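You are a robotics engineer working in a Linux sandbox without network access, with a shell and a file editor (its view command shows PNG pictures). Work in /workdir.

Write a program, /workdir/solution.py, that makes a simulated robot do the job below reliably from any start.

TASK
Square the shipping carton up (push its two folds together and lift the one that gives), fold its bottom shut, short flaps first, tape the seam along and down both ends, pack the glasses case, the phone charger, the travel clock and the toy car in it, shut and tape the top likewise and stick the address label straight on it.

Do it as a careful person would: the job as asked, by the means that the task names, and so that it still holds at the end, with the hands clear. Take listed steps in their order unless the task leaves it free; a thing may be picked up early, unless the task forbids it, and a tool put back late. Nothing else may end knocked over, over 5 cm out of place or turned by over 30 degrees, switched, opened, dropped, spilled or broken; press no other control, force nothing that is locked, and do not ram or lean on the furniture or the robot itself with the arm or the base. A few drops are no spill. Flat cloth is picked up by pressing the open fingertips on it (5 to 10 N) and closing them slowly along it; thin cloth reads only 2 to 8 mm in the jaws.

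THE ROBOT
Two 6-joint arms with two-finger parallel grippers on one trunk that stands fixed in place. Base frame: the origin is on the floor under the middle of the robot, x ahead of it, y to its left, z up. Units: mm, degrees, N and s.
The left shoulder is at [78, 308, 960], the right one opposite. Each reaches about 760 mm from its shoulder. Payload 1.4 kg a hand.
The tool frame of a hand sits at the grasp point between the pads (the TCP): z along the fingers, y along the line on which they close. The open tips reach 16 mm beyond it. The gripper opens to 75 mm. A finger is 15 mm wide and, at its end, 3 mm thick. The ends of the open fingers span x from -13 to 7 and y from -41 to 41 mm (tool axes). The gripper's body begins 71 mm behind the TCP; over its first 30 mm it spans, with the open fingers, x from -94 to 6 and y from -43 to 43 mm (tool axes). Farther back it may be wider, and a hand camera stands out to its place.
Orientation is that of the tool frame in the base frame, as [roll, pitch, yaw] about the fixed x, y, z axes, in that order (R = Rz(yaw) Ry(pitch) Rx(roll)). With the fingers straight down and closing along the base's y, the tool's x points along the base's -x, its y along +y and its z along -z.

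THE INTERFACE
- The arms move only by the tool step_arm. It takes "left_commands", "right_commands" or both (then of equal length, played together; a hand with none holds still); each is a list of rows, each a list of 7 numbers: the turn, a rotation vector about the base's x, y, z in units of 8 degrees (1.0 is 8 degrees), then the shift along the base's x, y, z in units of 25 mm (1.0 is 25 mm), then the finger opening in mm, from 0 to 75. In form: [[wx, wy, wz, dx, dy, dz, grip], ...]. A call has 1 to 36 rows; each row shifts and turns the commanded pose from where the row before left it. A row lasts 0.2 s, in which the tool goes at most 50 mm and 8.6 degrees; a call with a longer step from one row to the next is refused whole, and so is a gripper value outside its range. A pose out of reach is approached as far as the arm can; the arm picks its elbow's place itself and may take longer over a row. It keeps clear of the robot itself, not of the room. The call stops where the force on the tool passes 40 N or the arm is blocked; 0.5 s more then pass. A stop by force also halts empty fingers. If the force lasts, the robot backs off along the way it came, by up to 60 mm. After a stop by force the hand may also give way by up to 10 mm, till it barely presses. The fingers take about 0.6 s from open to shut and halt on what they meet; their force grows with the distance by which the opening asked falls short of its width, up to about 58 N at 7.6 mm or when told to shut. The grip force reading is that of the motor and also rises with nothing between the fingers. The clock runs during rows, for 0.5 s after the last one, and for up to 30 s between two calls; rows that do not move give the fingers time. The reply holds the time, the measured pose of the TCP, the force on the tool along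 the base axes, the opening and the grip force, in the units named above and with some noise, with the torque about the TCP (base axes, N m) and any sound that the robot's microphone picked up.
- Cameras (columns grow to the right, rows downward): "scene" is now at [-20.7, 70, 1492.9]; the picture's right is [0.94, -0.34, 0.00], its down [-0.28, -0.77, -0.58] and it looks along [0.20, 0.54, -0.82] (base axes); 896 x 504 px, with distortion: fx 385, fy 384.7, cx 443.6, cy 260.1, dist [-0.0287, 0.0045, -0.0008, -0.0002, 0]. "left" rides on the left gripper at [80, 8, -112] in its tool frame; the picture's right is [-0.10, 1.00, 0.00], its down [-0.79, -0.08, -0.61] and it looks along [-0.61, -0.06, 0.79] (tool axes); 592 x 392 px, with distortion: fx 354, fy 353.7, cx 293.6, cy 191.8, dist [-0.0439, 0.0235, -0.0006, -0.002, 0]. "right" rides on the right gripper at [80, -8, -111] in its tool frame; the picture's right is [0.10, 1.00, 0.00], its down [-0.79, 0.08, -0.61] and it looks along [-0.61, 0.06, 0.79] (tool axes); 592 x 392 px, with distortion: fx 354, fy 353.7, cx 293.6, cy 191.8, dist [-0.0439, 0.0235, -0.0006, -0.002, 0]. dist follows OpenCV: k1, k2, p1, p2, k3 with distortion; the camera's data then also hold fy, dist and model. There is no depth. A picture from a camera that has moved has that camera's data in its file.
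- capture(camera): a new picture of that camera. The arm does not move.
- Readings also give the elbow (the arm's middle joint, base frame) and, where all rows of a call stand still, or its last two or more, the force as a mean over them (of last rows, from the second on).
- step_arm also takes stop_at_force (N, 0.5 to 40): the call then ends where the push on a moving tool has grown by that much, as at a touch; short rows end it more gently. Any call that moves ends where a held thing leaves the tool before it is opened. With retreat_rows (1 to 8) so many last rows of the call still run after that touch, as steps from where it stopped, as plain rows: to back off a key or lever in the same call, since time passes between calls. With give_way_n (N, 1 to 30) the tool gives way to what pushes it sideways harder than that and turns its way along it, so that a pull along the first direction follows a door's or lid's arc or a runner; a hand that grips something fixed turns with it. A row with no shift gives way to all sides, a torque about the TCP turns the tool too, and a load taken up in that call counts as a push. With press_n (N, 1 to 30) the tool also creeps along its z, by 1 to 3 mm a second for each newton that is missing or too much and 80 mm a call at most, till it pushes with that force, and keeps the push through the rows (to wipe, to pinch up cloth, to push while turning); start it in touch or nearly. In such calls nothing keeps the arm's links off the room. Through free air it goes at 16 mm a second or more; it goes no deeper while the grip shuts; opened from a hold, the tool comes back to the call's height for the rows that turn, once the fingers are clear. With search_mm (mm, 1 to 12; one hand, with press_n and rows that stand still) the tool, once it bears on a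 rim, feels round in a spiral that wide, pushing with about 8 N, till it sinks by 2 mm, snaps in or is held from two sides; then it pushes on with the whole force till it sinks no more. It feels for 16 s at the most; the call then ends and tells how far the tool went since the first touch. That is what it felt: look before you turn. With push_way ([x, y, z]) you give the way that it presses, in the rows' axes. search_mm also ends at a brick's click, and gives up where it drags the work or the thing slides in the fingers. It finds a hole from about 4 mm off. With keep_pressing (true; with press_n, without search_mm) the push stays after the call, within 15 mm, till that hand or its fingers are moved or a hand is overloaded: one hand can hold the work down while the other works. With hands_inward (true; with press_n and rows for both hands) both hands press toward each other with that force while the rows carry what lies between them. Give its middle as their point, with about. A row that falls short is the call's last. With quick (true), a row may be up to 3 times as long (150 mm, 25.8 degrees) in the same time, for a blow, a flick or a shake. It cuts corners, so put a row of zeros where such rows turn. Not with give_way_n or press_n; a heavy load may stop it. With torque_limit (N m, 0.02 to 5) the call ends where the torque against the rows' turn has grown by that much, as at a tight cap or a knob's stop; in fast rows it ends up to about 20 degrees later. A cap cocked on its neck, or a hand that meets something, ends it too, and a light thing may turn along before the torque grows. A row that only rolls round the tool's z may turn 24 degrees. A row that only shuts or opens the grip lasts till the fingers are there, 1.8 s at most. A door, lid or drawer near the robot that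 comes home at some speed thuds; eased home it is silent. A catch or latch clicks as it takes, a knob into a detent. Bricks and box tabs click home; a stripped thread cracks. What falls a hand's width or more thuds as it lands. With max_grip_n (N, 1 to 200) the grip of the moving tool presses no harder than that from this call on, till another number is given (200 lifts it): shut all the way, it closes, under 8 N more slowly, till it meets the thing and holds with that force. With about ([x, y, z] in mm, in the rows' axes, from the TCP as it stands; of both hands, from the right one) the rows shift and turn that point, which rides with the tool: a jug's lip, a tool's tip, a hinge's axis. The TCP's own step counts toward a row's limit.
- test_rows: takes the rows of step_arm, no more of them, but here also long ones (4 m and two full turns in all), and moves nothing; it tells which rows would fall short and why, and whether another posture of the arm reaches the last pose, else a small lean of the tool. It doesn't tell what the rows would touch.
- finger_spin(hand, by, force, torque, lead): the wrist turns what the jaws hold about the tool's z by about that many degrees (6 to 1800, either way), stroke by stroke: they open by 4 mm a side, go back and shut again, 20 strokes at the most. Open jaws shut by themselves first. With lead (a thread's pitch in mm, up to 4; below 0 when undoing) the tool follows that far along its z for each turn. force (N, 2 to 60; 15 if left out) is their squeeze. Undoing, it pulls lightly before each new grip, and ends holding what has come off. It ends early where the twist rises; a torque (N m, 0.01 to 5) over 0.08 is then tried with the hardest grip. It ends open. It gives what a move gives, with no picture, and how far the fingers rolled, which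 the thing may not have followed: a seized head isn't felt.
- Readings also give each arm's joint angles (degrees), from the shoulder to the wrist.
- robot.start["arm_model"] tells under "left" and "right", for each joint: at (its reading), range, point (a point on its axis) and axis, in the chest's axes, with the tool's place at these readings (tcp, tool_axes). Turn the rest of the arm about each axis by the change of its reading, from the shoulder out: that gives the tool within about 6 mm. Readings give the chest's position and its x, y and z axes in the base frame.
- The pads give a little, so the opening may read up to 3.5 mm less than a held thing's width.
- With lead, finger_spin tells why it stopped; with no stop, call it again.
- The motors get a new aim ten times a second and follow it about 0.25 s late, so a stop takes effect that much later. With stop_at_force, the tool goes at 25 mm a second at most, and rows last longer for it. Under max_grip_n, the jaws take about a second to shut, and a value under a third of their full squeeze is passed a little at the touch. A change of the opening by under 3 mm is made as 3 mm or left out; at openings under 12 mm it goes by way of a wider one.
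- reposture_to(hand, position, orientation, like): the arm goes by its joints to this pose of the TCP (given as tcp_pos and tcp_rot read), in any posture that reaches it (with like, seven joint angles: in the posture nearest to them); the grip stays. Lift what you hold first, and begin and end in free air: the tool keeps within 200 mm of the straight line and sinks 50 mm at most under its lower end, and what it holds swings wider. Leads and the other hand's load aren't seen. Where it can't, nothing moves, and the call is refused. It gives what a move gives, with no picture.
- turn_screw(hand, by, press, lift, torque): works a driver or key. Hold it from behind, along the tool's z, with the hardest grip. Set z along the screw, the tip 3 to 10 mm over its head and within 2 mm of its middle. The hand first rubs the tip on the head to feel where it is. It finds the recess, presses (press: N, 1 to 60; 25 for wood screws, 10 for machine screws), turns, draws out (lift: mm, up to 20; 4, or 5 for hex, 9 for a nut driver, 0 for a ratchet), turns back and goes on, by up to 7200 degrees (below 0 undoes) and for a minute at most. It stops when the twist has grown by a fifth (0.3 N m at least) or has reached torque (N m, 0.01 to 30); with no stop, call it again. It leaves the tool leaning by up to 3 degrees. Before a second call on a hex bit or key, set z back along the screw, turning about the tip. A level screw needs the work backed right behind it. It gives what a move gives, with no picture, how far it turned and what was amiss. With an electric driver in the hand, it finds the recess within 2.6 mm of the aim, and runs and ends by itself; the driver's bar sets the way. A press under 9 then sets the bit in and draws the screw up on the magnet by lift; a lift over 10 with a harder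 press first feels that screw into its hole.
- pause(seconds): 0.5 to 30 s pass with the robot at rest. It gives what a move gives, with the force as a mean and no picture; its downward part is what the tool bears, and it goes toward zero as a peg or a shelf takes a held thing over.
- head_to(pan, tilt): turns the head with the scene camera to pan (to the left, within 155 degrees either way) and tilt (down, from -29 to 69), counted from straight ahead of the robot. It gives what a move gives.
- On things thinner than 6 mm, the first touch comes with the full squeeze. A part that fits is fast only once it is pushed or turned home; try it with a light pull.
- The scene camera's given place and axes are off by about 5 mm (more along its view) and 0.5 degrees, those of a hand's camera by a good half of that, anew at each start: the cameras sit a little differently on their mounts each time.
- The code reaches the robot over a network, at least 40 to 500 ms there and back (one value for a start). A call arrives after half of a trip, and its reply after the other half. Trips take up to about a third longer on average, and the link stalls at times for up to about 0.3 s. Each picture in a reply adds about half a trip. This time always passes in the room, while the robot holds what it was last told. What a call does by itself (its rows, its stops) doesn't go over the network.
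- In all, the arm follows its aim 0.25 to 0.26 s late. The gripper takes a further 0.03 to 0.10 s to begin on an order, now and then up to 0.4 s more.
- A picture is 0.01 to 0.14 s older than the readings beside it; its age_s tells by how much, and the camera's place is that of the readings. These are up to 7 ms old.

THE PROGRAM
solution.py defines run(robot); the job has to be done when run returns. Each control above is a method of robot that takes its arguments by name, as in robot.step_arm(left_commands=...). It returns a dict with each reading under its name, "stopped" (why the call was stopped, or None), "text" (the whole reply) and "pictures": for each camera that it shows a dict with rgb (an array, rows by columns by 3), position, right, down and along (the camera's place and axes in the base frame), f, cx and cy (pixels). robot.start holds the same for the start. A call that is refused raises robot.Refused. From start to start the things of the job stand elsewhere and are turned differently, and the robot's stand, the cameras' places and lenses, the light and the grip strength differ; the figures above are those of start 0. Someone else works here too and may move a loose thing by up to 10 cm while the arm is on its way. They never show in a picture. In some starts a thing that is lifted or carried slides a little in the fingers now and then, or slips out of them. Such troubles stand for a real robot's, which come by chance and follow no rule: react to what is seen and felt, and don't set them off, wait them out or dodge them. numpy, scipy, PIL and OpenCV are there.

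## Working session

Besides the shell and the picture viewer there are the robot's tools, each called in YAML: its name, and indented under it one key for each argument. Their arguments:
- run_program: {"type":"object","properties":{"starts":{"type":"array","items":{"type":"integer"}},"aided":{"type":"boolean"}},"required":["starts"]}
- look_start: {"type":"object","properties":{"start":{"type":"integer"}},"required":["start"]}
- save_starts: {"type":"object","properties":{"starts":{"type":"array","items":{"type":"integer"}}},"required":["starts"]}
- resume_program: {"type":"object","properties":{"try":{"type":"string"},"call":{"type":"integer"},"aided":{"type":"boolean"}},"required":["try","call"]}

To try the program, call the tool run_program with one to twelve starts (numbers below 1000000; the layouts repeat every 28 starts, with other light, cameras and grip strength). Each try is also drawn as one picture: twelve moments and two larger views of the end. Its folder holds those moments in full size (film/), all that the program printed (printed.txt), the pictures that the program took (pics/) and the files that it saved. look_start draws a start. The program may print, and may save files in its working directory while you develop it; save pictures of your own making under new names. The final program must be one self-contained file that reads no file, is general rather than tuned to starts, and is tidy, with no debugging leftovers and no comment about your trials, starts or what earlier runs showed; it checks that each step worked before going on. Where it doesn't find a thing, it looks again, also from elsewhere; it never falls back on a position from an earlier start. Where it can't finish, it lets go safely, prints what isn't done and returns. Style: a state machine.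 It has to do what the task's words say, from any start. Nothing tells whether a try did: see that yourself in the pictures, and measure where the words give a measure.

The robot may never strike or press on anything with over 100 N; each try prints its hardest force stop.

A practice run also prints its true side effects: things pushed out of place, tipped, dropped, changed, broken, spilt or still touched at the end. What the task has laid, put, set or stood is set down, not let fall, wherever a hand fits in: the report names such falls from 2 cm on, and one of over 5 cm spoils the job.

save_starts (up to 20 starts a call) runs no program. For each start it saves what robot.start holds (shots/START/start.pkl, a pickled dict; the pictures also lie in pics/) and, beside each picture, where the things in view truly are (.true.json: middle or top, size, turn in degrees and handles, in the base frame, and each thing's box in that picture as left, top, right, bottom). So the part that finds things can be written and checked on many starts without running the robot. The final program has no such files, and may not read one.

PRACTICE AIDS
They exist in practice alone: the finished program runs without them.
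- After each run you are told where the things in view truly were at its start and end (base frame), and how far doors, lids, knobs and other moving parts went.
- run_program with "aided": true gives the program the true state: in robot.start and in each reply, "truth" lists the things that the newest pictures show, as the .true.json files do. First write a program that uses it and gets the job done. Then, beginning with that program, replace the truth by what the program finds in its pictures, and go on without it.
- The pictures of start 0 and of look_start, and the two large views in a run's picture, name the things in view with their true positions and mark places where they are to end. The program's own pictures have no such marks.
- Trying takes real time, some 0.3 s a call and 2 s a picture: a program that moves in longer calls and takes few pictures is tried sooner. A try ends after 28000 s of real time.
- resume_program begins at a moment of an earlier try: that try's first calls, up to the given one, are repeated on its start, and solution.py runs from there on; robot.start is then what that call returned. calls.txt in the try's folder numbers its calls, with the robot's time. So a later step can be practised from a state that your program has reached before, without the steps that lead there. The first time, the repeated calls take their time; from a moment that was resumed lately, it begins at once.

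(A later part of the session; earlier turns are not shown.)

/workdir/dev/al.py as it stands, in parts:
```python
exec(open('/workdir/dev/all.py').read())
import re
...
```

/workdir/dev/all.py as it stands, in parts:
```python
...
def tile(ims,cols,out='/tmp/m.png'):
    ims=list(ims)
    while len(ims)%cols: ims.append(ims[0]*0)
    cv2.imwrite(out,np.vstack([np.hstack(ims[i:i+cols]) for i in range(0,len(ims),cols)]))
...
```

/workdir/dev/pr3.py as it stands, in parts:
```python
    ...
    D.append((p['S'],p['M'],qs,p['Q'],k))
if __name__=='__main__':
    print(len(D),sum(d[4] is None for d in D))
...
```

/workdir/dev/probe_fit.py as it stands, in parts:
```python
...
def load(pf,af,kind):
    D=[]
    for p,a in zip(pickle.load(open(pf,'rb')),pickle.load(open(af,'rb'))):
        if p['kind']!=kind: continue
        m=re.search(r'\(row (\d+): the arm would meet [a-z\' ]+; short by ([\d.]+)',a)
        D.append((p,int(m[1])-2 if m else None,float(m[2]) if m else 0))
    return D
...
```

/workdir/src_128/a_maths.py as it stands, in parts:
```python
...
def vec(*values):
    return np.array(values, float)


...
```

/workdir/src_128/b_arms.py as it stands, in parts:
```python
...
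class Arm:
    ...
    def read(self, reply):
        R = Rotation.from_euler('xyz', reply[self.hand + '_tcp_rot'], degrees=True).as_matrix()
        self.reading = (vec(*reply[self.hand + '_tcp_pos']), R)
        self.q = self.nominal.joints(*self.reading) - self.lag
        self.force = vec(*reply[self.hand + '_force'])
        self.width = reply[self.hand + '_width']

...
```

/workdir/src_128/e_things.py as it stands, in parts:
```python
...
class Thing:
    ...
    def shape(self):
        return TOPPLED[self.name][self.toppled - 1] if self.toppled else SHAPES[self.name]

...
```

run_program:
  starts: [150,151,152,153,154,155,156,157,158,159,160,161]

```text
start 150: the program ran to its end; ended at 1868 s after 697 calls; force stops 0; side effects: none; picture: runs/128_start150/film.png
truly, at the start (base frame, mm): glasses case middle [438.0, -317.0, 762.0], turned -81.0 degrees; shipping carton inside top [457.0, 83.0, 818.0], turned -96.0 degrees; phone charger middle [338.0, -251.0, 758.0], turned -87.0 degrees; travel clock middle [344.0, -327.0, 772.0], turned -78.0 degrees; toy car middle [354.0, -404.0, 763.0], turned -80.0 degrees; address label middle [580.0, -325.0, 815.0], turned -82.0 degrees; shipping carton front bottom flap middle [413.0, 88.0, 742.0], turned to 0.0 degrees (shut 90.0, open 0.0); lost property tray middle [392.0, -323.0, 747.0], turned -83.0 degrees; shipping carton back bottom flap middle [398.0, -61.0, 751.0], turned to 0.0 degrees (shut 90.0, open 0.0); shipping carton left bottom flap middle [421.0, 122.0, 748.0], turned to 0.0 degrees (shut 90.0, open 0.0); shipping carton right bottom flap middle [398.0, -97.0, 744.0], turned to -0.0 degrees (shut 90.0, open 0.0); shipping carton left wall middle [505.0,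 113.0, 748.0], turned to 2.0 degrees (shut 90.0, open 0.0); shipping carton back wall middle [486.0, -71.0, 751.0], turned to 178.0 degrees (shut 90.0, open 0.0); shipping carton right wall middle [482.0, -106.0, 744.0], turned to 2.0 degrees (shut 90.0, open 0.0); label feeder middle [606.0, -322.0, 777.0], turned -82.0 degrees; shipping carton right top flap middle [567.0, -114.0, 744.0], turned to -0.0 degrees (shut 90.0, open 0.0)
truly, at the end (base frame, mm): address label middle [489.0, 0.0, 845.0], turned -150.0 degrees
truly, parts that move: shipping carton front bottom flap turns from 90 (shut) to 0 (open) degrees: 0 at the start, -2.9 to 90.4 on the way, 90 at the end; shipping carton back bottom flap turns from 90 (shut) to 0 (open) degrees: 0 at the start, -9.2 to 90.5 on the way, 90 at the end; shipping carton left bottom flap turns from 90 (shut) to 0 (open) degrees: 0 at the start, 0 to 165.6 on the way, 89.7 at the end; shipping carton right bottom flap turns from 90 (shut) to 0 (open) degrees: -0 at the start, -1 to 162.9 on the way, 89.7 at the end; shipping carton left wall turns from 90 (shut) to 0 (open) degrees: 2 at the start, 2 to 135 on the way, 87.5 at the end; shipping carton back wall turns from 90 (shut) to 0 (open) degrees: 178 at the start, 45 to 178 on the way, 92.5 at the end; shipping carton right wall turns from 90 (shut) to 0 (open) degrees: 2 at the start, 2 to 88.8 on the way, 87.5 at the end; shipping carton right top flap turns from 90 (shut) to 0 (open) degrees: -0 at the start, -0 to 162.8 on the way, 90 at the end

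start 151: the program ran to its end; ended at 1777 s after 759 calls; force stops 0; side effects: none; picture: runs/128_start151/film.png
truly, at the start (base frame, mm): glasses case middle [596.0, -256.0, 762.0], turned -63.0 degrees; shipping carton inside top [481.0, 174.0, 818.0], turned -94.0 degrees; phone charger middle [482.0, -224.0, 758.0], turned -69.0 degrees; travel clock middle [510.0, -294.0, 772.0], turned -60.0 degrees; toy car middle [543.0, -365.0, 763.0], turned -62.0 degrees; shipping carton right bottom flap middle [427.0, -8.0, 744.0], turned to -0.0 degrees (shut 90.0, open 0.0); shipping carton back bottom flap middle [426.0, 28.0, 751.0], turned to 0.0 degrees (shut 90.0, open 0.0); shipping carton right wall middle [512.0, -14.0, 744.0], turned to 2.0 degrees (shut 90.0, open 0.0); shipping carton back wall middle [514.0, 21.0, 751.0], turned to 178.0 degrees (shut 90.0, open 0.0); shipping carton front bottom flap middle [437.0, 177.0, 742.0], turned to 0.0 degrees (shut 90.0, open 0.0); shipping carton left bottom flap middle [443.0, 212.0, 748.0], turned to 0.0 degrees (shut 90.0, open 0.0); lost property tray middle [555.0, -276.0, 747.0], turned -65.0 degrees; shipping carton back top flap middle [603.0, 14.0, 751.0], turned to 0.0 degrees (shut 90.0, open 0.0); shipping carton left wall middle [528.0, 205.0, 748.0], turned to 2.0 degrees (shut 90.0, open 0.0); shipping carton front top flap middle [614.0, 164.0, 742.0], turned to 0.0 degrees (shut 90.0, open 0.0)
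truly, at the end (base frame, mm): address label middle [505.0, 32.0, 845.0], turned -138.0 degrees
truly, parts that move: shipping carton right bottom flap turns from 90 (shut) to 0 (open) degrees: -0 at the start, -0.4 to 165.1 on the way, 89.7 at the end; shipping carton back bottom flap turns from 90 (shut) to 0 (open) degrees: 0 at the start, -7.3 to 90.3 on the way, 90 at the end; shipping carton right wall turns from 90 (shut) to 0 (open) degrees: 2 at the start, 2 to 92.4 on the way, 89.2 at the end; shipping carton back wall turns from 90 (shut) to 0 (open) degrees: 178 at the start, 45 to 178 on the way, 90.8 at the end; shipping carton front bottom flap turns from 90 (shut) to 0 (open) degrees: 0 at the start, 0 to 90.4 on the way, 90 at the end; shipping carton left bottom flap turns from 90 (shut) to 0 (open) degrees: 0 at the start, -0.3 to 165.6 on the way, 89.7 at the end; shipping carton back top flap turns from 90 (shut) to 0 (open) degrees: 0 at the start, -7.2 to 90.3 on the way, 90.3 at the end; shipping carton left wall turns from 90 (shut) to 0 (open) degrees: 2 at the start, 2 to 135 on the way, 89.2 at the end
pack: the arm was stopped (stopped in row 6 (right hand): the held thing left the tool; the commanded pose is now the measured one)

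start 152: the program ran to its end; ended at 1802 s after 754 calls; force stops 0; side effects: none; picture: runs/128_start152/film.png
truly, at the start (base frame, mm): glasses case middle [432.0, -372.0, 762.0], turned -94.0 degrees; shipping carton inside top [429.0, 78.0, 818.0], turned -117.0 degrees; phone charger middle [350.0, -285.0, 758.0], turned -100.0 degrees; travel clock middle [339.0, -360.0, 772.0], turned -91.0 degrees; toy car middle [330.0, -437.0, 763.0], turned -93.0 degrees; address label middle [554.0, -431.0, 815.0], turned -96.0 degrees; shipping carton back bottom flap middle [321.0, -35.0, 751.0], turned to 0.0 degrees (shut 90.0, open 0.0); shipping carton front bottom flap middle [390.0, 98.0, 742.0], turned to 0.0 degrees (shut 90.0, open 0.0); shipping carton left bottom flap middle [410.0, 128.0, 748.0], turned to 0.0 degrees (shut 90.0, open 0.0); shipping carton back wall middle [400.0, -76.0, 751.0], turned to 178.0 degrees (shut 90.0, open 0.0); shipping carton right wall middle [384.0, -107.0, 744.0], turned to 2.0 degrees (shut 90.0, open 0.0); lost property tray middle [386.0, -367.0, 747.0], turned -96.0 degrees; shipping carton left wall middle [485.0, 89.0, 748.0], turned to 2.0 degrees (shut 90.0, open 0.0); shipping carton back top flap middle [479.0, -117.0, 751.0], turned to 0.0 degrees (shut 90.0, open 0.0); shipping carton right top flap middle [460.0, -146.0, 744.0], turned to -0.0 degrees (shut 90.0, open 0.0); shipping carton front top flap middle [548.0, 17.0, 742.0], turned to 0.0 degrees (shut 90.0, open 0.0)
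truly, at the end (base frame, mm): address label middle [481.0, 16.0, 845.0], turned -124.0 degrees
truly, parts that move: shipping carton back bottom flap turns from 90 (shut) to 0 (open) degrees: 0 at the start, -6.7 to 90.3 on the way, 90 at the end; shipping carton front bottom flap turns from 90 (shut) to 0 (open) degrees: 0 at the start, 0 to 90.3 on the way, 90 at the end; shipping carton left bottom flap turns from 90 (shut) to 0 (open) degrees: 0 at the start, -0.8 to 165.8 on the way, 89.7 at the end; shipping carton back wall turns from 90 (shut) to 0 (open) degrees: 178 at the start, 45 to 178 on the way, 92.5 at the end; shipping carton right wall turns from 90 (shut) to 0 (open) degrees: 2 at the start, 2 to 91.4 on the way, 87.5 at the end; shipping carton left wall turns from 90 (shut) to 0 (open) degrees: 2 at the start, 2 to 135 on the way, 87.5 at the end; shipping carton back top flap turns from 90 (shut) to 0 (open) degrees: 0 at the start, -5.2 to 90.3 on the way, 90.3 at the end; shipping carton right top flap turns from 90 (shut) to 0 (open) degrees: -0 at the start, -0 to 162 on the way, 90 at the end
tape: the arm was stopped (stopped in row 27 (left hand): the held thing left the tool; the commanded pose is now the measured one)
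tape: the arm was stopped (stopped in row 7 (left hand): the held thing left the tool; the commanded pose is now the measured one)

start 153: the program ran to its end; ended at 1760 s after 717 calls; force stops 0; side effects: none; picture: runs/128_start153/film.png
truly, at the start (base frame, mm): glasses case middle [209.0, -406.0, 762.0], turned 87.0 degrees; shipping carton inside top [389.0, 117.0, 818.0], turned -126.0 degrees; phone charger middle [293.0, -491.0, 758.0], turned 81.0 degrees; travel clock middle [303.0, -416.0, 772.0], turned 90.0 degrees; toy car middle [309.0, -338.0, 763.0], turned 88.0 degrees; address label middle [490.0, -402.0, 815.0], turned -94.0 degrees; shipping carton back bottom flap middle [265.0, 22.0, 751.0], turned to 0.0 degrees (shut 90.0, open 0.0); lost property tray middle [255.0, -410.0, 747.0], turned 85.0 degrees; shipping carton back wall middle [337.0, -30.0, 751.0], turned to 178.0 degrees (shut 90.0, open 0.0); shipping carton front bottom flap middle [354.0, 143.0, 742.0], turned to 0.0 degrees (shut 90.0, open 0.0); shipping carton left bottom flap middle [378.0, 170.0, 748.0], turned to 0.0 degrees (shut 90.0, open 0.0); shipping carton back top flap middle [409.0, -82.0, 751.0], turned to 0.0 degrees (shut 90.0, open 0.0); shipping carton left wall middle [446.0, 119.0, 748.0], turned to 2.0 degrees (shut 90.0, open 0.0); shipping carton right top flap middle [385.0, -108.0, 744.0], turned to -0.0 degrees (shut 90.0, open 0.0); shipping carton front top flap middle [497.0, 39.0, 742.0], turned to 0.0 degrees (shut 90.0, open 0.0); shipping carton left top flap middle [515.0, 69.0, 748.0], turned to 0.0 degrees (shut 90.0, open 0.0)
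truly, at the end (base frame, mm): shipping carton middle [411.0, -128.0, 792.0], turned -109.0 degrees; address label middle [298.0, -134.0, 845.0], turned -18.0 degrees
truly, parts that move: shipping carton back bottom flap turns from 90 (shut) to 0 (open) degrees: 0 at the start, -9.5 to 90.3 on the way, 90 at the end; shipping carton back wall turns from 90 (shut) to 0 (open) degrees: 178 at the start, 45 to 178 on the way, 90.9 at the end; shipping carton front bottom flap turns from 90 (shut) to 0 (open) degrees: 0 at the start, -1.6 to 90.4 on the way, 90 at the end; shipping carton left bottom flap turns from 90 (shut) to 0 (open) degrees: 0 at the start, -0.2 to 164.3 on the way, 89.7 at the end; shipping carton back top flap turns from 90 (shut) to 0 (open) degrees: 0 at the start, -8.8 to 90.3 on the way, 90.3 at the end; shipping carton left wall turns from 90 (shut) to 0 (open) degrees: 2 at the start, 2 to 135 on the way, 89.1 at the end; shipping carton right top flap turns from 90 (shut) to 0 (open) degrees: -0 at the start, -0.1 to 164.8 on the way, 90 at the end; shipping carton front top flap turns from 90 (shut) to 0 (open) degrees: 0 at the start, 0 to 90.3 on the way, 90.2 at the end
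tape: the arm has no free way

start 154: the program ran to its end; ended at 1937 s after 800 calls; force stops 0; side effects: none; picture: runs/128_start154/film.png
truly, at the start (base frame, mm): shipping carton middle [425.0, 262.0, 742.0], turned -93.0 degrees; glasses case middle [553.0, -133.0, 762.0], turned -78.0 degrees; shipping carton inside top [381.0, 265.0, 818.0], turned -93.0 degrees; phone charger middle [450.0, -73.0, 758.0], turned -84.0 degrees; travel clock middle [460.0, -148.0, 772.0], turned -75.0 degrees; toy car middle [474.0, -225.0, 763.0], turned -77.0 degrees; address label middle [684.0, -139.0, 815.0], turned -106.0 degrees; shipping carton front bottom flap middle [336.0, 268.0, 742.0], turned to 0.0 degrees (shut 90.0, open 0.0); shipping carton left bottom flap middle [342.0, 302.0, 748.0], turned to 0.0 degrees (shut 90.0, open 0.0); shipping carton back bottom flap middle [328.0, 118.0, 751.0], turned to 0.0 degrees (shut 90.0, open 0.0); shipping carton left wall middle [427.0, 297.0, 748.0], turned to 2.0 degrees (shut 90.0, open 0.0); shipping carton back wall middle [416.0, 113.0, 751.0], turned to 178.0 degrees (shut 90.0, open 0.0); shipping carton right bottom flap middle [329.0, 83.0, 744.0], turned to -0.0 degrees (shut 90.0, open 0.0); lost property tray middle [508.0, -142.0, 747.0], turned -80.0 degrees; shipping carton right wall middle [414.0, 77.0, 744.0], turned to 2.0 degrees (shut 90.0, open 0.0); shipping carton left top flap middle [512.0, 292.0, 748.0], turned to 0.0 degrees (shut 90.0, open 0.0)
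truly, at the end (base frame, mm): address label middle [551.0, 101.0, 845.0], turned -126.0 degrees
truly, parts that move: shipping carton front bottom flap turns from 90 (shut) to 0 (open) degrees: 0 at the start, -1.5 to 90.3 on the way, 90 at the end; shipping carton left bottom flap turns from 90 (shut) to 0 (open) degrees: 0 at the start, 0 to 161.3 on the way, 89.7 at the end; shipping carton back bottom flap turns from 90 (shut) to 0 (open) degrees: 0 at the start, -7 to 90.3 on the way, 90 at the end; shipping carton left wall turns from 90 (shut) to 0 (open) degrees: 2 at the start, 2 to 135 on the way, 89.4 at the end; shipping carton back wall turns from 90 (shut) to 0 (open) degrees: 178 at the start, 45 to 178 on the way, 90.6 at the end; shipping carton right bottom flap turns from 90 (shut) to 0 (open) degrees: -0 at the start, -0 to 165.5 on the way, 89.7 at the end; shipping carton right wall turns from 90 (shut) to 0 (open) degrees: 2 at the start, 2 to 92.4 on the way, 89.4 at the end; shipping carton left top flap turns from 90 (shut) to 0 (open) degrees: 0 at the start, -0.5 to 133.6 on the way, 90 at the end
fold_short_flaps: the card does not yield

start 155: the program ran to its end; ended at 2105 s after 879 calls; force stops 0; side effects: none; picture: runs/128_start155/film.png
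truly, at the start (base frame, mm): shipping carton middle [429.0, 206.0, 742.0], turned 14.0 degrees; glasses case middle [446.0, -167.0, 762.0], turned 96.0 degrees; shipping carton inside top [440.0, 163.0, 818.0], turned 14.0 degrees; phone charger middle [541.0, -239.0, 758.0], turned 90.0 degrees; travel clock middle [540.0, -164.0, 772.0], turned 99.0 degrees; toy car middle [535.0, -86.0, 763.0], turned 97.0 degrees; address label middle [714.0, -111.0, 815.0], turned -48.0 degrees; shipping carton left wall middle [395.0, 198.0, 748.0], turned to 2.0 degrees (shut 90.0, open 0.0); shipping carton left top flap middle [375.0, 280.0, 748.0], turned to 0.0 degrees (shut 90.0, open 0.0); shipping carton front top flap middle [408.0, 292.0, 742.0], turned to 0.0 degrees (shut 90.0, open 0.0); shipping carton left bottom flap middle [415.0, 115.0, 748.0], turned to 0.0 degrees (shut 90.0, open 0.0); shipping carton front bottom flap middle [450.0, 120.0, 742.0], turned to 0.0 degrees (shut 90.0, open 0.0); shipping carton back wall middle [575.0, 241.0, 751.0], turned to 178.0 degrees (shut 90.0, open 0.0); lost property tray middle [492.0, -165.0, 747.0], turned 94.0 degrees; shipping carton back top flap middle [554.0, 328.0, 751.0], turned to 0.0 degrees (shut 90.0, open 0.0); shipping carton back bottom flap middle [596.0, 155.0, 751.0], turned to 0.0 degrees (shut 90.0, open 0.0)
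truly, at the end (base frame, mm): address label middle [445.0, 116.0, 845.0], turned -117.0 degrees
truly, parts that move: shipping carton left wall turns from 90 (shut) to 0 (open) degrees: 2 at the start, 2 to 135 on the way, 87.5 at the end; shipping carton left top flap turns from 90 (shut) to 0 (open) degrees: 0 at the start, -0.4 to 134.2 on the way, 90 at the end; shipping carton front top flap turns from 90 (shut) to 0 (open) degrees: 0 at the start, -1.3 to 90.3 on the way, 90.2 at the end; shipping carton left bottom flap turns from 90 (shut) to 0 (open) degrees: 0 at the start, 0 to 161.7 on the way, 89.7 at the end; shipping carton front bottom flap turns from 90 (shut) to 0 (open) degrees: 0 at the start, -2.1 to 90.3 on the way, 90 at the end; shipping carton back wall turns from 90 (shut) to 0 (open) degrees: 178 at the start, 45 to 178 on the way, 92.5 at the end; shipping carton back top flap turns from 90 (shut) to 0 (open) degrees: 0 at the start, -7.3 to 90.3 on the way, 90.3 at the end; shipping carton back bottom flap turns from 90 (shut) to 0 (open) degrees: 0 at the start, -8.4 to 90.3 on the way, 90 at the end
pack: the arm was stopped (stopped in row 3 (right hand): the held thing left the tool; the commanded pose is now the measured one)
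pack: the arm was stopped (stopped in row 3 (right hand): the held thing left the tool; the commanded pose is now the measured one)
tape: the arm was stopped (stopped in row 23 (left hand): the held thing left the tool; the commanded pose is now the measured one)

start 156: the program ran to its end; ended at 1964 s after 739 calls; force stops 0; side effects: none; picture: runs/128_start156/film.png
truly, at the start (base frame, mm): glasses case middle [534.0, -170.0, 762.0], turned -78.0 degrees; shipping carton inside top [316.0, 242.0, 818.0], turned -77.0 degrees; phone charger middle [432.0, -108.0, 758.0], turned -84.0 degrees; travel clock middle [441.0, -183.0, 772.0], turned -75.0 degrees; toy car middle [454.0, -260.0, 763.0], turned -77.0 degrees; address label middle [675.0, -112.0, 815.0], turned -87.0 degrees; shipping carton left wall middle [351.0, 287.0, 748.0], turned to 2.0 degrees (shut 90.0, open 0.0); shipping carton left bottom flap middle [269.0, 267.0, 748.0], turned to 0.0 degrees (shut 90.0, open 0.0); shipping carton front bottom flap middle [273.0, 232.0, 742.0], turned to 0.0 degrees (shut 90.0, open 0.0); shipping carton back wall middle [393.0, 106.0, 751.0], turned to 178.0 degrees (shut 90.0, open 0.0); shipping carton left top flap middle [434.0, 306.0, 748.0], turned to 0.0 degrees (shut 90.0, open 0.0); shipping carton back bottom flap middle [307.0, 86.0, 751.0], turned to 0.0 degrees (shut 90.0, open 0.0); shipping carton front top flap middle [446.0, 273.0, 742.0], turned to 0.0 degrees (shut 90.0, open 0.0); shipping carton right wall middle [401.0, 72.0, 744.0], turned to 2.0 degrees (shut 90.0, open 0.0); shipping carton back top flap middle [480.0, 127.0, 751.0], turned to 0.0 degrees (shut 90.0, open 0.0); shipping carton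 right bottom flap middle [318.0, 53.0, 744.0], turned to -0.0 degrees (shut 90.0, open 0.0)
truly, at the end (base frame, mm): address label middle [447.0, 102.0, 845.0], turned -118.0 degrees
truly, parts that move: shipping carton left wall turns from 90 (shut) to 0 (open) degrees: 2 at the start, 2 to 135 on the way, 91.6 at the end; shipping carton left bottom flap turns from 90 (shut) to 0 (open) degrees: 0 at the start, -1.2 to 163.2 on the way, 89.7 at the end; shipping carton front bottom flap turns from 90 (shut) to 0 (open) degrees: 0 at the start, -0.3 to 90.4 on the way, 90 at the end; shipping carton back wall turns from 90 (shut) to 0 (open) degrees: 178 at the start, 45 to 178 on the way, 88.4 at the end; shipping carton left top flap turns from 90 (shut) to 0 (open) degrees: 0 at the start, -1.1 to 134 on the way, 90 at the end; shipping carton back bottom flap turns from 90 (shut) to 0 (open) degrees: 0 at the start, -6.7 to 90.5 on the way, 90 at the end; shipping carton front top flap turns from 90 (shut) to 0 (open) degrees: 0 at the start, -1.5 to 90.3 on the way, 90.2 at the end; shipping carton right wall turns from 90 (shut) to 0 (open) degrees: 2 at the start, 2 to 91.7 on the way, 91.6 at the end

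start 157: the program ran to its end; ended at 1624 s after 689 calls; force stops 0; side effects: none; picture: runs/128_start157/film.png
truly, at the start (base frame, mm): glasses case middle [363.0, -372.0, 762.0], turned 3.0 degrees; shipping carton inside top [455.0, -1.0, 818.0], turned -78.0 degrees; phone charger middle [288.0, -465.0, 758.0], turned -3.0 degrees; travel clock middle [363.0, -466.0, 772.0], turned 6.0 degrees; toy car middle [441.0, -465.0, 763.0], turned 4.0 degrees; address label middle [574.0, -423.0, 815.0], turned -84.0 degrees; lost property tray middle [364.0, -418.0, 747.0], turned 1.0 degrees; shipping carton left bottom flap middle [409.0, 25.0, 748.0], turned to 0.0 degrees (shut 90.0, open 0.0); shipping carton front bottom flap middle [412.0, -10.0, 742.0], turned to 0.0 degrees (shut 90.0, open 0.0); shipping carton left wall middle [492.0, 43.0, 748.0], turned to 2.0 degrees (shut 90.0, open 0.0); shipping carton back bottom flap middle [443.0, -156.0, 751.0], turned to 0.0 degrees (shut 90.0, open 0.0); shipping carton right bottom flap middle [454.0, -190.0, 744.0], turned to -0.0 degrees (shut 90.0, open 0.0); shipping carton back wall middle [530.0, -138.0, 751.0], turned to 178.0 degrees (shut 90.0, open 0.0); label feeder middle [600.0, -420.0, 777.0], turned -84.0 degrees; shipping carton right wall middle [537.0, -173.0, 744.0], turned to 2.0 degrees (shut 90.0, open 0.0); shipping carton left top flap middle [575.0, 61.0, 748.0], turned to 0.0 degrees (shut 90.0, open 0.0)
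truly, at the end (base frame, mm): address label middle [441.0, -181.0, 845.0], turned 17.0 degrees
truly, parts that move: shipping carton left bottom flap turns from 90 (shut) to 0 (open) degrees: 0 at the start, -0.7 to 165.2 on the way, 89.7 at the end; shipping carton front bottom flap turns from 90 (shut) to 0 (open) degrees: 0 at the start, 0 to 90.3 on the way, 90 at the end; shipping carton left wall turns from 90 (shut) to 0 (open) degrees: 2 at the start, 2 to 135 on the way, 87.4 at the end; shipping carton back bottom flap turns from 90 (shut) to 0 (open) degrees: 0 at the start, -8.3 to 90.3 on the way, 90 at the end; shipping carton right bottom flap turns from 90 (shut) to 0 (open) degrees: -0 at the start, -0 to 162.2 on the way, 89.7 at the end; shipping carton back wall turns from 90 (shut) to 0 (open) degrees: 178 at the start, 45 to 178 on the way, 92.6 at the end; shipping carton right wall turns from 90 (shut) to 0 (open) degrees: 2 at the start, 2 to 89.8 on the way, 87.4 at the end; shipping carton left top flap turns from 90 (shut) to 0 (open) degrees: 0 at the start, 0 to 134.1 on the way, 89.9 at the end

start 158: the program ran to its end; ended at 1697 s after 671 calls; force stops 0; side effects: none; picture: runs/128_start158/film.png
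truly, at the start (base frame, mm): glasses case middle [569.0, -283.0, 762.0], turned -95.0 degrees; shipping carton inside top [445.0, 206.0, 818.0], turned -94.0 degrees; phone charger middle [488.0, -195.0, 758.0], turned -101.0 degrees; travel clock middle [476.0, -270.0, 772.0], turned -92.0 degrees; toy car middle [467.0, -347.0, 763.0], turned -94.0 degrees; address label middle [725.0, -244.0, 815.0], turned -56.0 degrees; shipping carton back bottom flap middle [391.0, 59.0, 751.0], turned to 0.0 degrees (shut 90.0, open 0.0); shipping carton front bottom flap middle [401.0, 209.0, 742.0], turned to 0.0 degrees (shut 90.0, open 0.0); shipping carton left bottom flap middle [407.0, 244.0, 748.0], turned to 0.0 degrees (shut 90.0, open 0.0); shipping carton right bottom flap middle [393.0, 24.0, 744.0], turned to -0.0 degrees (shut 90.0, open 0.0); shipping carton back wall middle [480.0, 54.0, 751.0], turned to 178.0 degrees (shut 90.0, open 0.0); shipping carton left wall middle [492.0, 238.0, 748.0], turned to 2.0 degrees (shut 90.0, open 0.0); shipping carton right wall middle [477.0, 19.0, 744.0], turned to 2.0 degrees (shut 90.0, open 0.0); shipping carton back top flap middle [568.0, 48.0, 751.0], turned to 0.0 degrees (shut 90.0, open 0.0); shipping carton front top flap middle [578.0, 198.0, 742.0], turned to 0.0 degrees (shut 90.0, open 0.0); shipping carton left top flap middle [576.0, 233.0, 748.0], turned to 0.0 degrees (shut 90.0, open 0.0)
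truly, at the end (base frame, mm): address label middle [496.0, 17.0, 845.0], turned -142.0 degrees
truly, parts that move: shipping carton back bottom flap turns from 90 (shut) to 0 (open) degrees: 0 at the start, -8.5 to 90.3 on the way, 90 at the end; shipping carton front bottom flap turns from 90 (shut) to 0 (open) degrees: 0 at the start, -0.5 to 90.3 on the way, 90 at the end; shipping carton left bottom flap turns from 90 (shut) to 0 (open) degrees: 0 at the start, 0 to 166 on the way, 89.7 at the end; shipping carton right bottom flap turns from 90 (shut) to 0 (open) degrees: -0 at the start, -0 to 165 on the way, 89.7 at the end; shipping carton back wall turns from 90 (shut) to 0 (open) degrees: 178 at the start, 45 to 178 on the way, 92.5 at the end; shipping carton left wall turns from 90 (shut) to 0 (open) degrees: 2 at the start, 2 to 135 on the way, 87.5 at the end; shipping carton right wall turns from 90 (shut) to 0 (open) degrees: 2 at the start, 2 to 89.5 on the way, 87.5 at the end; shipping carton back top flap turns from 90 (shut) to 0 (open) degrees: 0 at the start, -5.1 to 90.3 on the way, 90.3 at the end
fold_short_flaps: the carton is out of square

start 159: the program ran to its end; ended at 2113 s after 782 calls; force stops 0; side effects: none; picture: runs/128_start159/film.png
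truly, at the start (base frame, mm): shipping carton middle [537.0, 219.0, 742.0], turned -94.0 degrees; glasses case middle [472.0, -229.0, 762.0], turned 90.0 degrees; shipping carton inside top [492.0, 222.0, 818.0], turned -94.0 degrees; phone charger middle [559.0, -309.0, 758.0], turned 84.0 degrees; travel clock middle [565.0, -234.0, 772.0], turned 93.0 degrees; toy car middle [568.0, -156.0, 763.0], turned 91.0 degrees; address label middle [748.0, -208.0, 815.0], turned -81.0 degrees; shipping carton back bottom flap middle [438.0, 75.0, 751.0], turned to 0.0 degrees (shut 90.0, open 0.0); shipping carton right bottom flap middle [439.0, 40.0, 744.0], turned to -0.0 degrees (shut 90.0, open 0.0); shipping carton front bottom flap middle [448.0, 225.0, 742.0], turned to 0.0 degrees (shut 90.0, open 0.0); shipping carton left bottom flap middle [455.0, 260.0, 748.0], turned to 0.0 degrees (shut 90.0, open 0.0); shipping carton back wall middle [526.0, 69.0, 751.0], turned to 178.0 degrees (shut 90.0, open 0.0); shipping carton right wall middle [524.0, 34.0, 744.0], turned to 2.0 degrees (shut 90.0, open 0.0); shipping carton left wall middle [539.0, 254.0, 748.0], turned to 2.0 degrees (shut 90.0, open 0.0); shipping carton back top flap middle [615.0, 63.0, 751.0], turned to 0.0 degrees (shut 90.0, open 0.0); lost property tray middle [517.0, -230.0, 747.0], turned 88.0 degrees
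truly, at the end (base frame, mm): address label middle [470.0, 44.0, 845.0], turned -129.0 degrees
truly, parts that move: shipping carton back bottom flap turns from 90 (shut) to 0 (open) degrees: 0 at the start, -7.1 to 90.3 on the way, 90 at the end; shipping carton right bottom flap turns from 90 (shut) to 0 (open) degrees: -0 at the start, -0 to 166.3 on the way, 89.7 at the end; shipping carton front bottom flap turns from 90 (shut) to 0 (open) degrees: 0 at the start, 0 to 90.3 on the way, 90 at the end; shipping carton left bottom flap turns from 90 (shut) to 0 (open) degrees: 0 at the start, 0 to 163.8 on the way, 89.7 at the end; shipping carton back wall turns from 90 (shut) to 0 (open) degrees: 178 at the start, 45 to 178 on the way, 92.5 at the end; shipping carton right wall turns from 90 (shut) to 0 (open) degrees: 2 at the start, 2 to 89.7 on the way, 87.5 at the end; shipping carton left wall turns from 90 (shut) to 0 (open) degrees: 2 at the start, 2 to 135 on the way, 87.5 at the end; shipping carton back top flap turns from 90 (shut) to 0 (open) degrees: 0 at the start, -7.1 to 90.3 on the way, 90.3 at the end

start 160: the program ran to its end; ended at 1965 s after 810 calls; force stops 0; side effects: none; picture: runs/128_start160/film.png
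truly, at the start (base frame, mm): glasses case middle [382.0, -348.0, 762.0], turned 86.0 degrees; shipping carton inside top [502.0, 72.0, 818.0], turned -103.0 degrees; phone charger middle [464.0, -435.0, 758.0], turned 80.0 degrees; travel clock middle [475.0, -360.0, 772.0], turned 89.0 degrees; toy car middle [483.0, -282.0, 763.0], turned 87.0 degrees; address label middle [596.0, -297.0, 815.0], turned -96.0 degrees; lost property tray middle [428.0, -353.0, 747.0], turned 84.0 degrees; shipping carton right bottom flap middle [421.0, -99.0, 744.0], turned to -0.0 degrees (shut 90.0, open 0.0); shipping carton back bottom flap middle [425.0, -64.0, 751.0], turned to 0.0 degrees (shut 90.0, open 0.0); shipping carton right wall middle [504.0, -118.0, 744.0], turned to 2.0 degrees (shut 90.0, open 0.0); shipping carton front bottom flap middle [459.0, 82.0, 742.0], turned to 0.0 degrees (shut 90.0, open 0.0); shipping carton back wall middle [512.0, -84.0, 751.0], turned to 178.0 degrees (shut 90.0, open 0.0); shipping carton left bottom flap middle [471.0, 116.0, 748.0], turned to 0.0 degrees (shut 90.0, open 0.0); shipping carton right top flap middle [587.0, -137.0, 744.0], turned to -0.0 degrees (shut 90.0, open 0.0); label feeder middle [621.0, -300.0, 777.0], turned -96.0 degrees; shipping carton back top flap middle [598.0, -104.0, 751.0], turned to 0.0 degrees (shut 90.0, open 0.0)
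truly, at the end (base frame, mm): shipping carton middle [619.0, 38.0, 792.0], turned -52.0 degrees; address label middle [512.0, 8.0, 845.0], turned -142.0 degrees
truly, parts that move: shipping carton right bottom flap turns from 90 (shut) to 0 (open) degrees: -0 at the start, -0.7 to 165 on the way, 89.7 at the end; shipping carton back bottom flap turns from 90 (shut) to 0 (open) degrees: 0 at the start, -8.8 to 90.6 on the way, 90 at the end; shipping carton right wall turns from 90 (shut) to 0 (open) degrees: 2 at the start, 2 to 90.4 on the way, 90.4 at the end; shipping carton front bottom flap turns from 90 (shut) to 0 (open) degrees: 0 at the start, -4.6 to 90.6 on the way, 90 at the end; shipping carton back wall turns from 90 (shut) to 0 (open) degrees: 178 at the start, 45 to 178 on the way, 89.6 at the end; shipping carton left bottom flap turns from 90 (shut) to 0 (open) degrees: 0 at the start, -0.9 to 168.9 on the way, 89.7 at the end; shipping carton right top flap turns from 90 (shut) to 0 (open) degrees: -0 at the start, -0 to 165.4 on the way, 90.2 at the end; shipping carton back top flap turns from 90 (shut) to 0 (open) degrees: 0 at the start, -7.1 to 90.3 on the way, 90.3 at the end
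tape: the arm was stopped (stopped in row 17 (left hand): the held thing left the tool; the commanded pose is now the measured one)

start 161: the program ran to its end; ended at 1823 s after 738 calls; force stops 0; side effects: none; picture: runs/128_start161/film.png
truly, at the start (base frame, mm): shipping carton middle [459.0, 247.0, 742.0], turned -89.0 degrees; glasses case middle [469.0, -222.0, 762.0], turned 93.0 degrees; shipping carton inside top [415.0, 246.0, 818.0], turned -89.0 degrees; phone charger middle [561.0, -297.0, 758.0], turned 87.0 degrees; travel clock middle [563.0, -221.0, 772.0], turned 96.0 degrees; toy car middle [561.0, -143.0, 763.0], turned 94.0 degrees; shipping carton back bottom flap middle [374.0, 95.0, 751.0], turned to 0.0 degrees (shut 90.0, open 0.0); shipping carton front bottom flap middle [370.0, 245.0, 742.0], turned to 0.0 degrees (shut 90.0, open 0.0); shipping carton right bottom flap middle [379.0, 60.0, 744.0], turned to -0.0 degrees (shut 90.0, open 0.0); shipping carton left bottom flap middle [373.0, 280.0, 748.0], turned to 0.0 degrees (shut 90.0, open 0.0); shipping carton back wall middle [463.0, 97.0, 751.0], turned to 178.0 degrees (shut 90.0, open 0.0); shipping carton right wall middle [464.0, 62.0, 744.0], turned to 2.0 degrees (shut 90.0, open 0.0); shipping carton left wall middle [458.0, 282.0, 748.0], turned to 2.0 degrees (shut 90.0, open 0.0); lost property tray middle [515.0, -220.0, 747.0], turned 91.0 degrees; shipping carton back top flap middle [552.0, 100.0, 751.0], turned to 0.0 degrees (shut 90.0, open 0.0); shipping carton right top flap middle [549.0, 64.0, 744.0], turned to -0.0 degrees (shut 90.0, open 0.0)
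truly, at the end (base frame, mm): address label middle [471.0, 57.0, 845.0], turned -123.0 degrees
truly, parts that move: shipping carton back bottom flap turns from 90 (shut) to 0 (open) degrees: 0 at the start, -9.1 to 90.3 on the way, 90 at the end; shipping carton front bottom flap turns from 90 (shut) to 0 (open) degrees: 0 at the start, -0.1 to 90.4 on the way, 90 at the end; shipping carton right bottom flap turns from 90 (shut) to 0 (open) degrees: -0 at the start, -0 to 165.5 on the way, 89.7 at the end; shipping carton left bottom flap turns from 90 (shut) to 0 (open) degrees: 0 at the start, -0.5 to 162.9 on the way, 89.7 at the end; shipping carton back wall turns from 90 (shut) to 0 (open) degrees: 178 at the start, 45 to 178 on the way, 90.2 at the end; shipping carton right wall turns from 90 (shut) to 0 (open) degrees: 2 at the start, 2 to 91.7 on the way, 89.8 at the end; shipping carton left wall turns from 90 (shut) to 0 (open) degrees: 2 at the start, 2 to 135 on the way, 89.8 at the end; shipping carton back top flap turns from 90 (shut) to 0 (open) degrees: 0 at the start, -6.7 to 90.3 on the way, 90.3 at the end
fold_short_flaps: the carton is out of square
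```

```bash
cd /workdir; ls runs/128_start150 runs/128_start150/film; ls runs/128_start150/pics | grep -c png; ls runs/128_start150/pics | grep png | tail -60 | tr '\n' ' '; cat runs/128_start150/pics/$(ls runs/128_start150/pics | grep json | tail -1); tail -n 5 runs/128_*/printed.txt | grep -v "^$" | cut -c1-90 | grep -i "slipped into\|not done"; python3 -c "
from PIL import Image;import glob
for f in sorted(glob.glob('/workdir/runs/128_start150/film/*'))[-3:]+['/workdir/runs/128_start150/film.png']: print(f,Image.open(f).size)"
```

```text
runs/128_start150:
calls.txt
film
film.png
pics
printed.txt
solution.py

runs/128_start150/film:
00_0s.png
01_167s.png
02_520s.png
03_756s.png
04_1011s.png
05_1181s.png
06_1349s.png
07_1546s.png
08_1699s.png
09_1765s.png
10_1814s.png
11_1868s.png
115
313_scene.png 320_left.png 342_scene.png 343_scene.png 353_scene.png 359_scene.png 363_scene.png 369_scene.png 373_scene.png 380_scene.png 384_right.png 387_right.png 397_scene.png 406_scene.png 410_right.png 418_scene.png 424_scene.png 426_right.png 435_scene.png 443_scene.png 447_right.png 449_right.png 462_scene.png 471_scene.png 475_right.png 478_right.png 488_scene.png 497_scene.png 505_scene.png 522_scene.png 530_scene.png 560_scene.png 566_left.png 570_scene.png 577_left.png 579_scene.png 587_left.png 602_scene.png 603_scene.png 611_scene.png 618_scene.png 621_scene.png 626_scene.png 630_left.png 632_scene.png 639_left.png 641_scene.png 648_left.png 667_scene.png 668_scene.png 671_left.png 677_left.png 682_right.png 695_scene.png 700_scene.png 716_scene.png 717_scene.png 721_scene.png 731_scene.png 732_scene.png {"position": [25.9, -28.1, 1496.5], "right": [-0.3636, -0.9316, 0.0], "down": [-0.7353, 0.287, -0.6139], "along": [0.5719, -0.2232, -0.7893], "f": 327.2, "cx": 443.6, "cy":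 260.1, "fy": 326.9, "dist": [-0.0287, 0.0045, -0.0008, -0.0002, 0], "model": "radial", "age_s": 0.074}/workdir/runs/128_start150/film/09_1765s.png (640, 400)
/workdir/runs/128_start150/film/10_1814s.png (640, 400)
/workdir/runs/128_start150/film/11_1868s.png (640, 400)
/workdir/runs/128_start150/film.png (1280, 1000)
```

View /workdir/runs/128_start155/film.png

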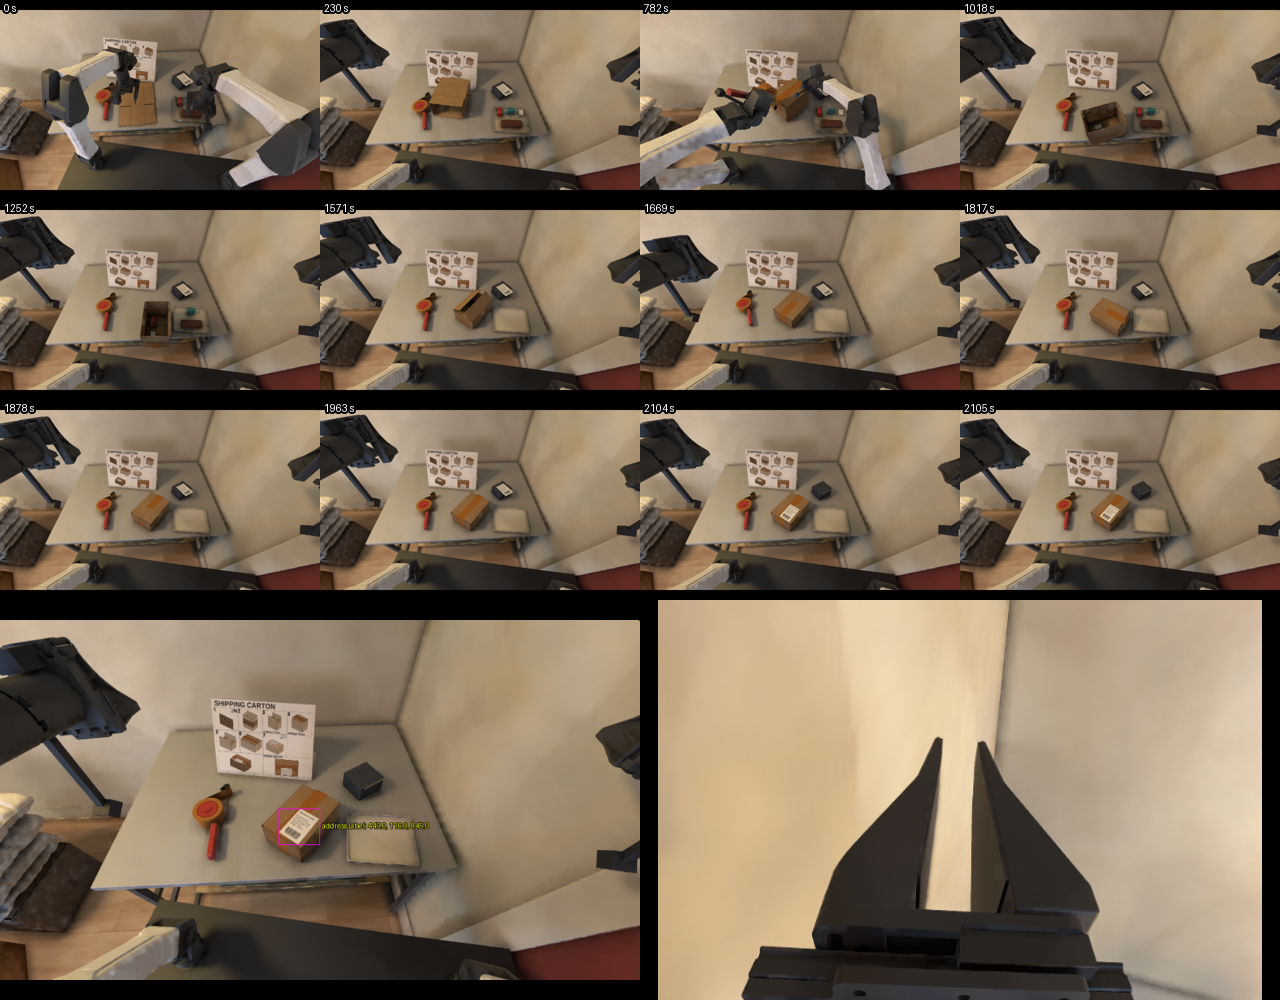

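```bash
cd /workdir && cat > dev/ends.py <<'E'
exec(open('/workdir/dev/all.py').read())
import re
def pic(f):
    d=json.load(open(f[:-4]+'.json')); d['rgb']=cv2.imread(f)[...,::-1].copy(); return d
LAB={150:(489,0,-150),151:(505,32,-138),152:(481,16,-124),153:(298,-134,-18),154:(551,101,-126),155:(445,116,-117),156:(447,102,-118),157:(441,-181,17),158:(496,17,-142),159:(470,44,-129),160:(512,8,-142),161:(471,57,-123)}
def proj(d,P):
    Q=(P-d['position'])@np.array([d['right'],d['down'],d['along']]).T
    K=np.array([[d['f'],0,d['cx']],[0,d['fy'],d['cy']],[0,0,1.]])
    return cv2.projectPoints(Q.reshape(-1,3),np.zeros(3),np.zeros(3),K,np.array(d['dist']))[0].reshape(*P.shape[:-1],2)
if __name__=='__main__':
    ims=[];tops=[]
    for s,(x,y,yaw) in LAB.items():
        f=sorted(glob.glob('/workdir/runs/128_start%d/pics/*_scene.png'%s))[-1]; d=pic(f)
        c=proj(d,vec(x,y,800)[None])[0].astype(int); x0=int(np.clip(c[0]-190,0,896-380)); y0=int(np.clip(c[1]-125,0,504-230))
        im=cv2.resize(np.ascontiguousarray(d['rgb'][y0:y0+230,x0:x0+380,::-1]),None,fx=1.25,fy=1.25,interpolation=cv2.INTER_CUBIC)
        cv2.putText(im,str(s),(5,20),0,.7,(0,255,255),2); ims.append(im)
    tile(ims,3)
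E
python3 dev/ends.py; sed -n '/^class View/,/^class Outline/p' src/d_sight.py | head -50
```

```text
class View:
    """A picture, its camera's place, and the parts of the robot that hide some of it."""

    def __init__(self, picture, screens):
        self.light = np.log(cv2.GaussianBlur(np.asarray(picture['rgb'], np.float32), (0, 0), 0.7) + 8)
        self.p = vec(*picture['position'])
        self.R = axes(vec(*picture['along']), vec(*picture['right']))
        self.K = np.array([[picture['f'], 0, picture['cx']], [0, picture.get('fy', picture['f']), picture['cy']],
                           [0, 0, 1]], float)
        self.distortion = vec(*picture.get('dist', [0] * 5))
        self.screens = screens[(screens[:, :3] - self.p) @ self.R[:, 2] > 40 + screens[:, 3]]

    def moved(self, shift, turn):
        """The same view from a camera shifted and turned; what hides things near the camera goes along."""
        view = copy.copy(self)
        view.p, view.R = self.p + shift, turn @ self.R
        view.screens = carried(self.screens - (*self.p, 0), view.p, turn)
        return view

    def project(self, points):
        local = (points - self.p) @ self.R
        depth = np.maximum(local[..., 2], 1)
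        x, y = local[..., 0] / depth, local[..., 1] / depth
        square = np.minimum(x * x + y * y, 3)
        k1, k2, p1, p2, k3 = self.distortion
        scale = 1 + square * (k1 + square * (k2 + square * k3)) + 2 * np.clip(p1 * y + p2 * x, -0.1, 0.1)
        return np.stack([self.K[0, 0] * (x * scale + p2 * square) + self.K[0, 2],
                         self.K[1, 1] * (y * scale + p1 * square) + self.K[1, 2]], axis=-1)

    def shows(self, points, margin=0.03):
        """Which points are in the picture and not behind the robot."""
        pixels, distance = self.project(points), norm(points - self.p)
        centres = self.screens[:, :3] - self.p
        along = np.clip(unit(points - self.p) @ centres.T, 0, distance[..., None])
        aside = dot(centres, centres) - 2 * along * (unit(points - self.p) @ centres.T) + along ** 2
        hidden = (aside < (self.screens[:, 3] + margin * norm(centres)) ** 2).any(axis=-1)
        return ~hidden & (pixels > 3).all(axis=-1) & (pixels < vec(*self.light.shape[1::-1]) - 4).all(axis=-1)

    def hidden(self):
        """A mask of the pixels that the robot may hide."""
        mask = np.zeros(self.light.shape[:2], np.uint8)
        for *centre, radius in self.screens:
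            ring = axes(centre - self.p, Y)[:, :2] @ [cos(np.arange(0, 360, 30)), sin(np.arange(0, 360, 30))]
            rim = centre + ring.T * (radius + 0.025 * norm(centre - self.p))
            cv2.fillPoly(mask, [self.project(rim).astype(np.int32)], 1)
        return mask > 0


def sample(image, pixels):
    """An image's values at these pixels, with its channels last."""
```

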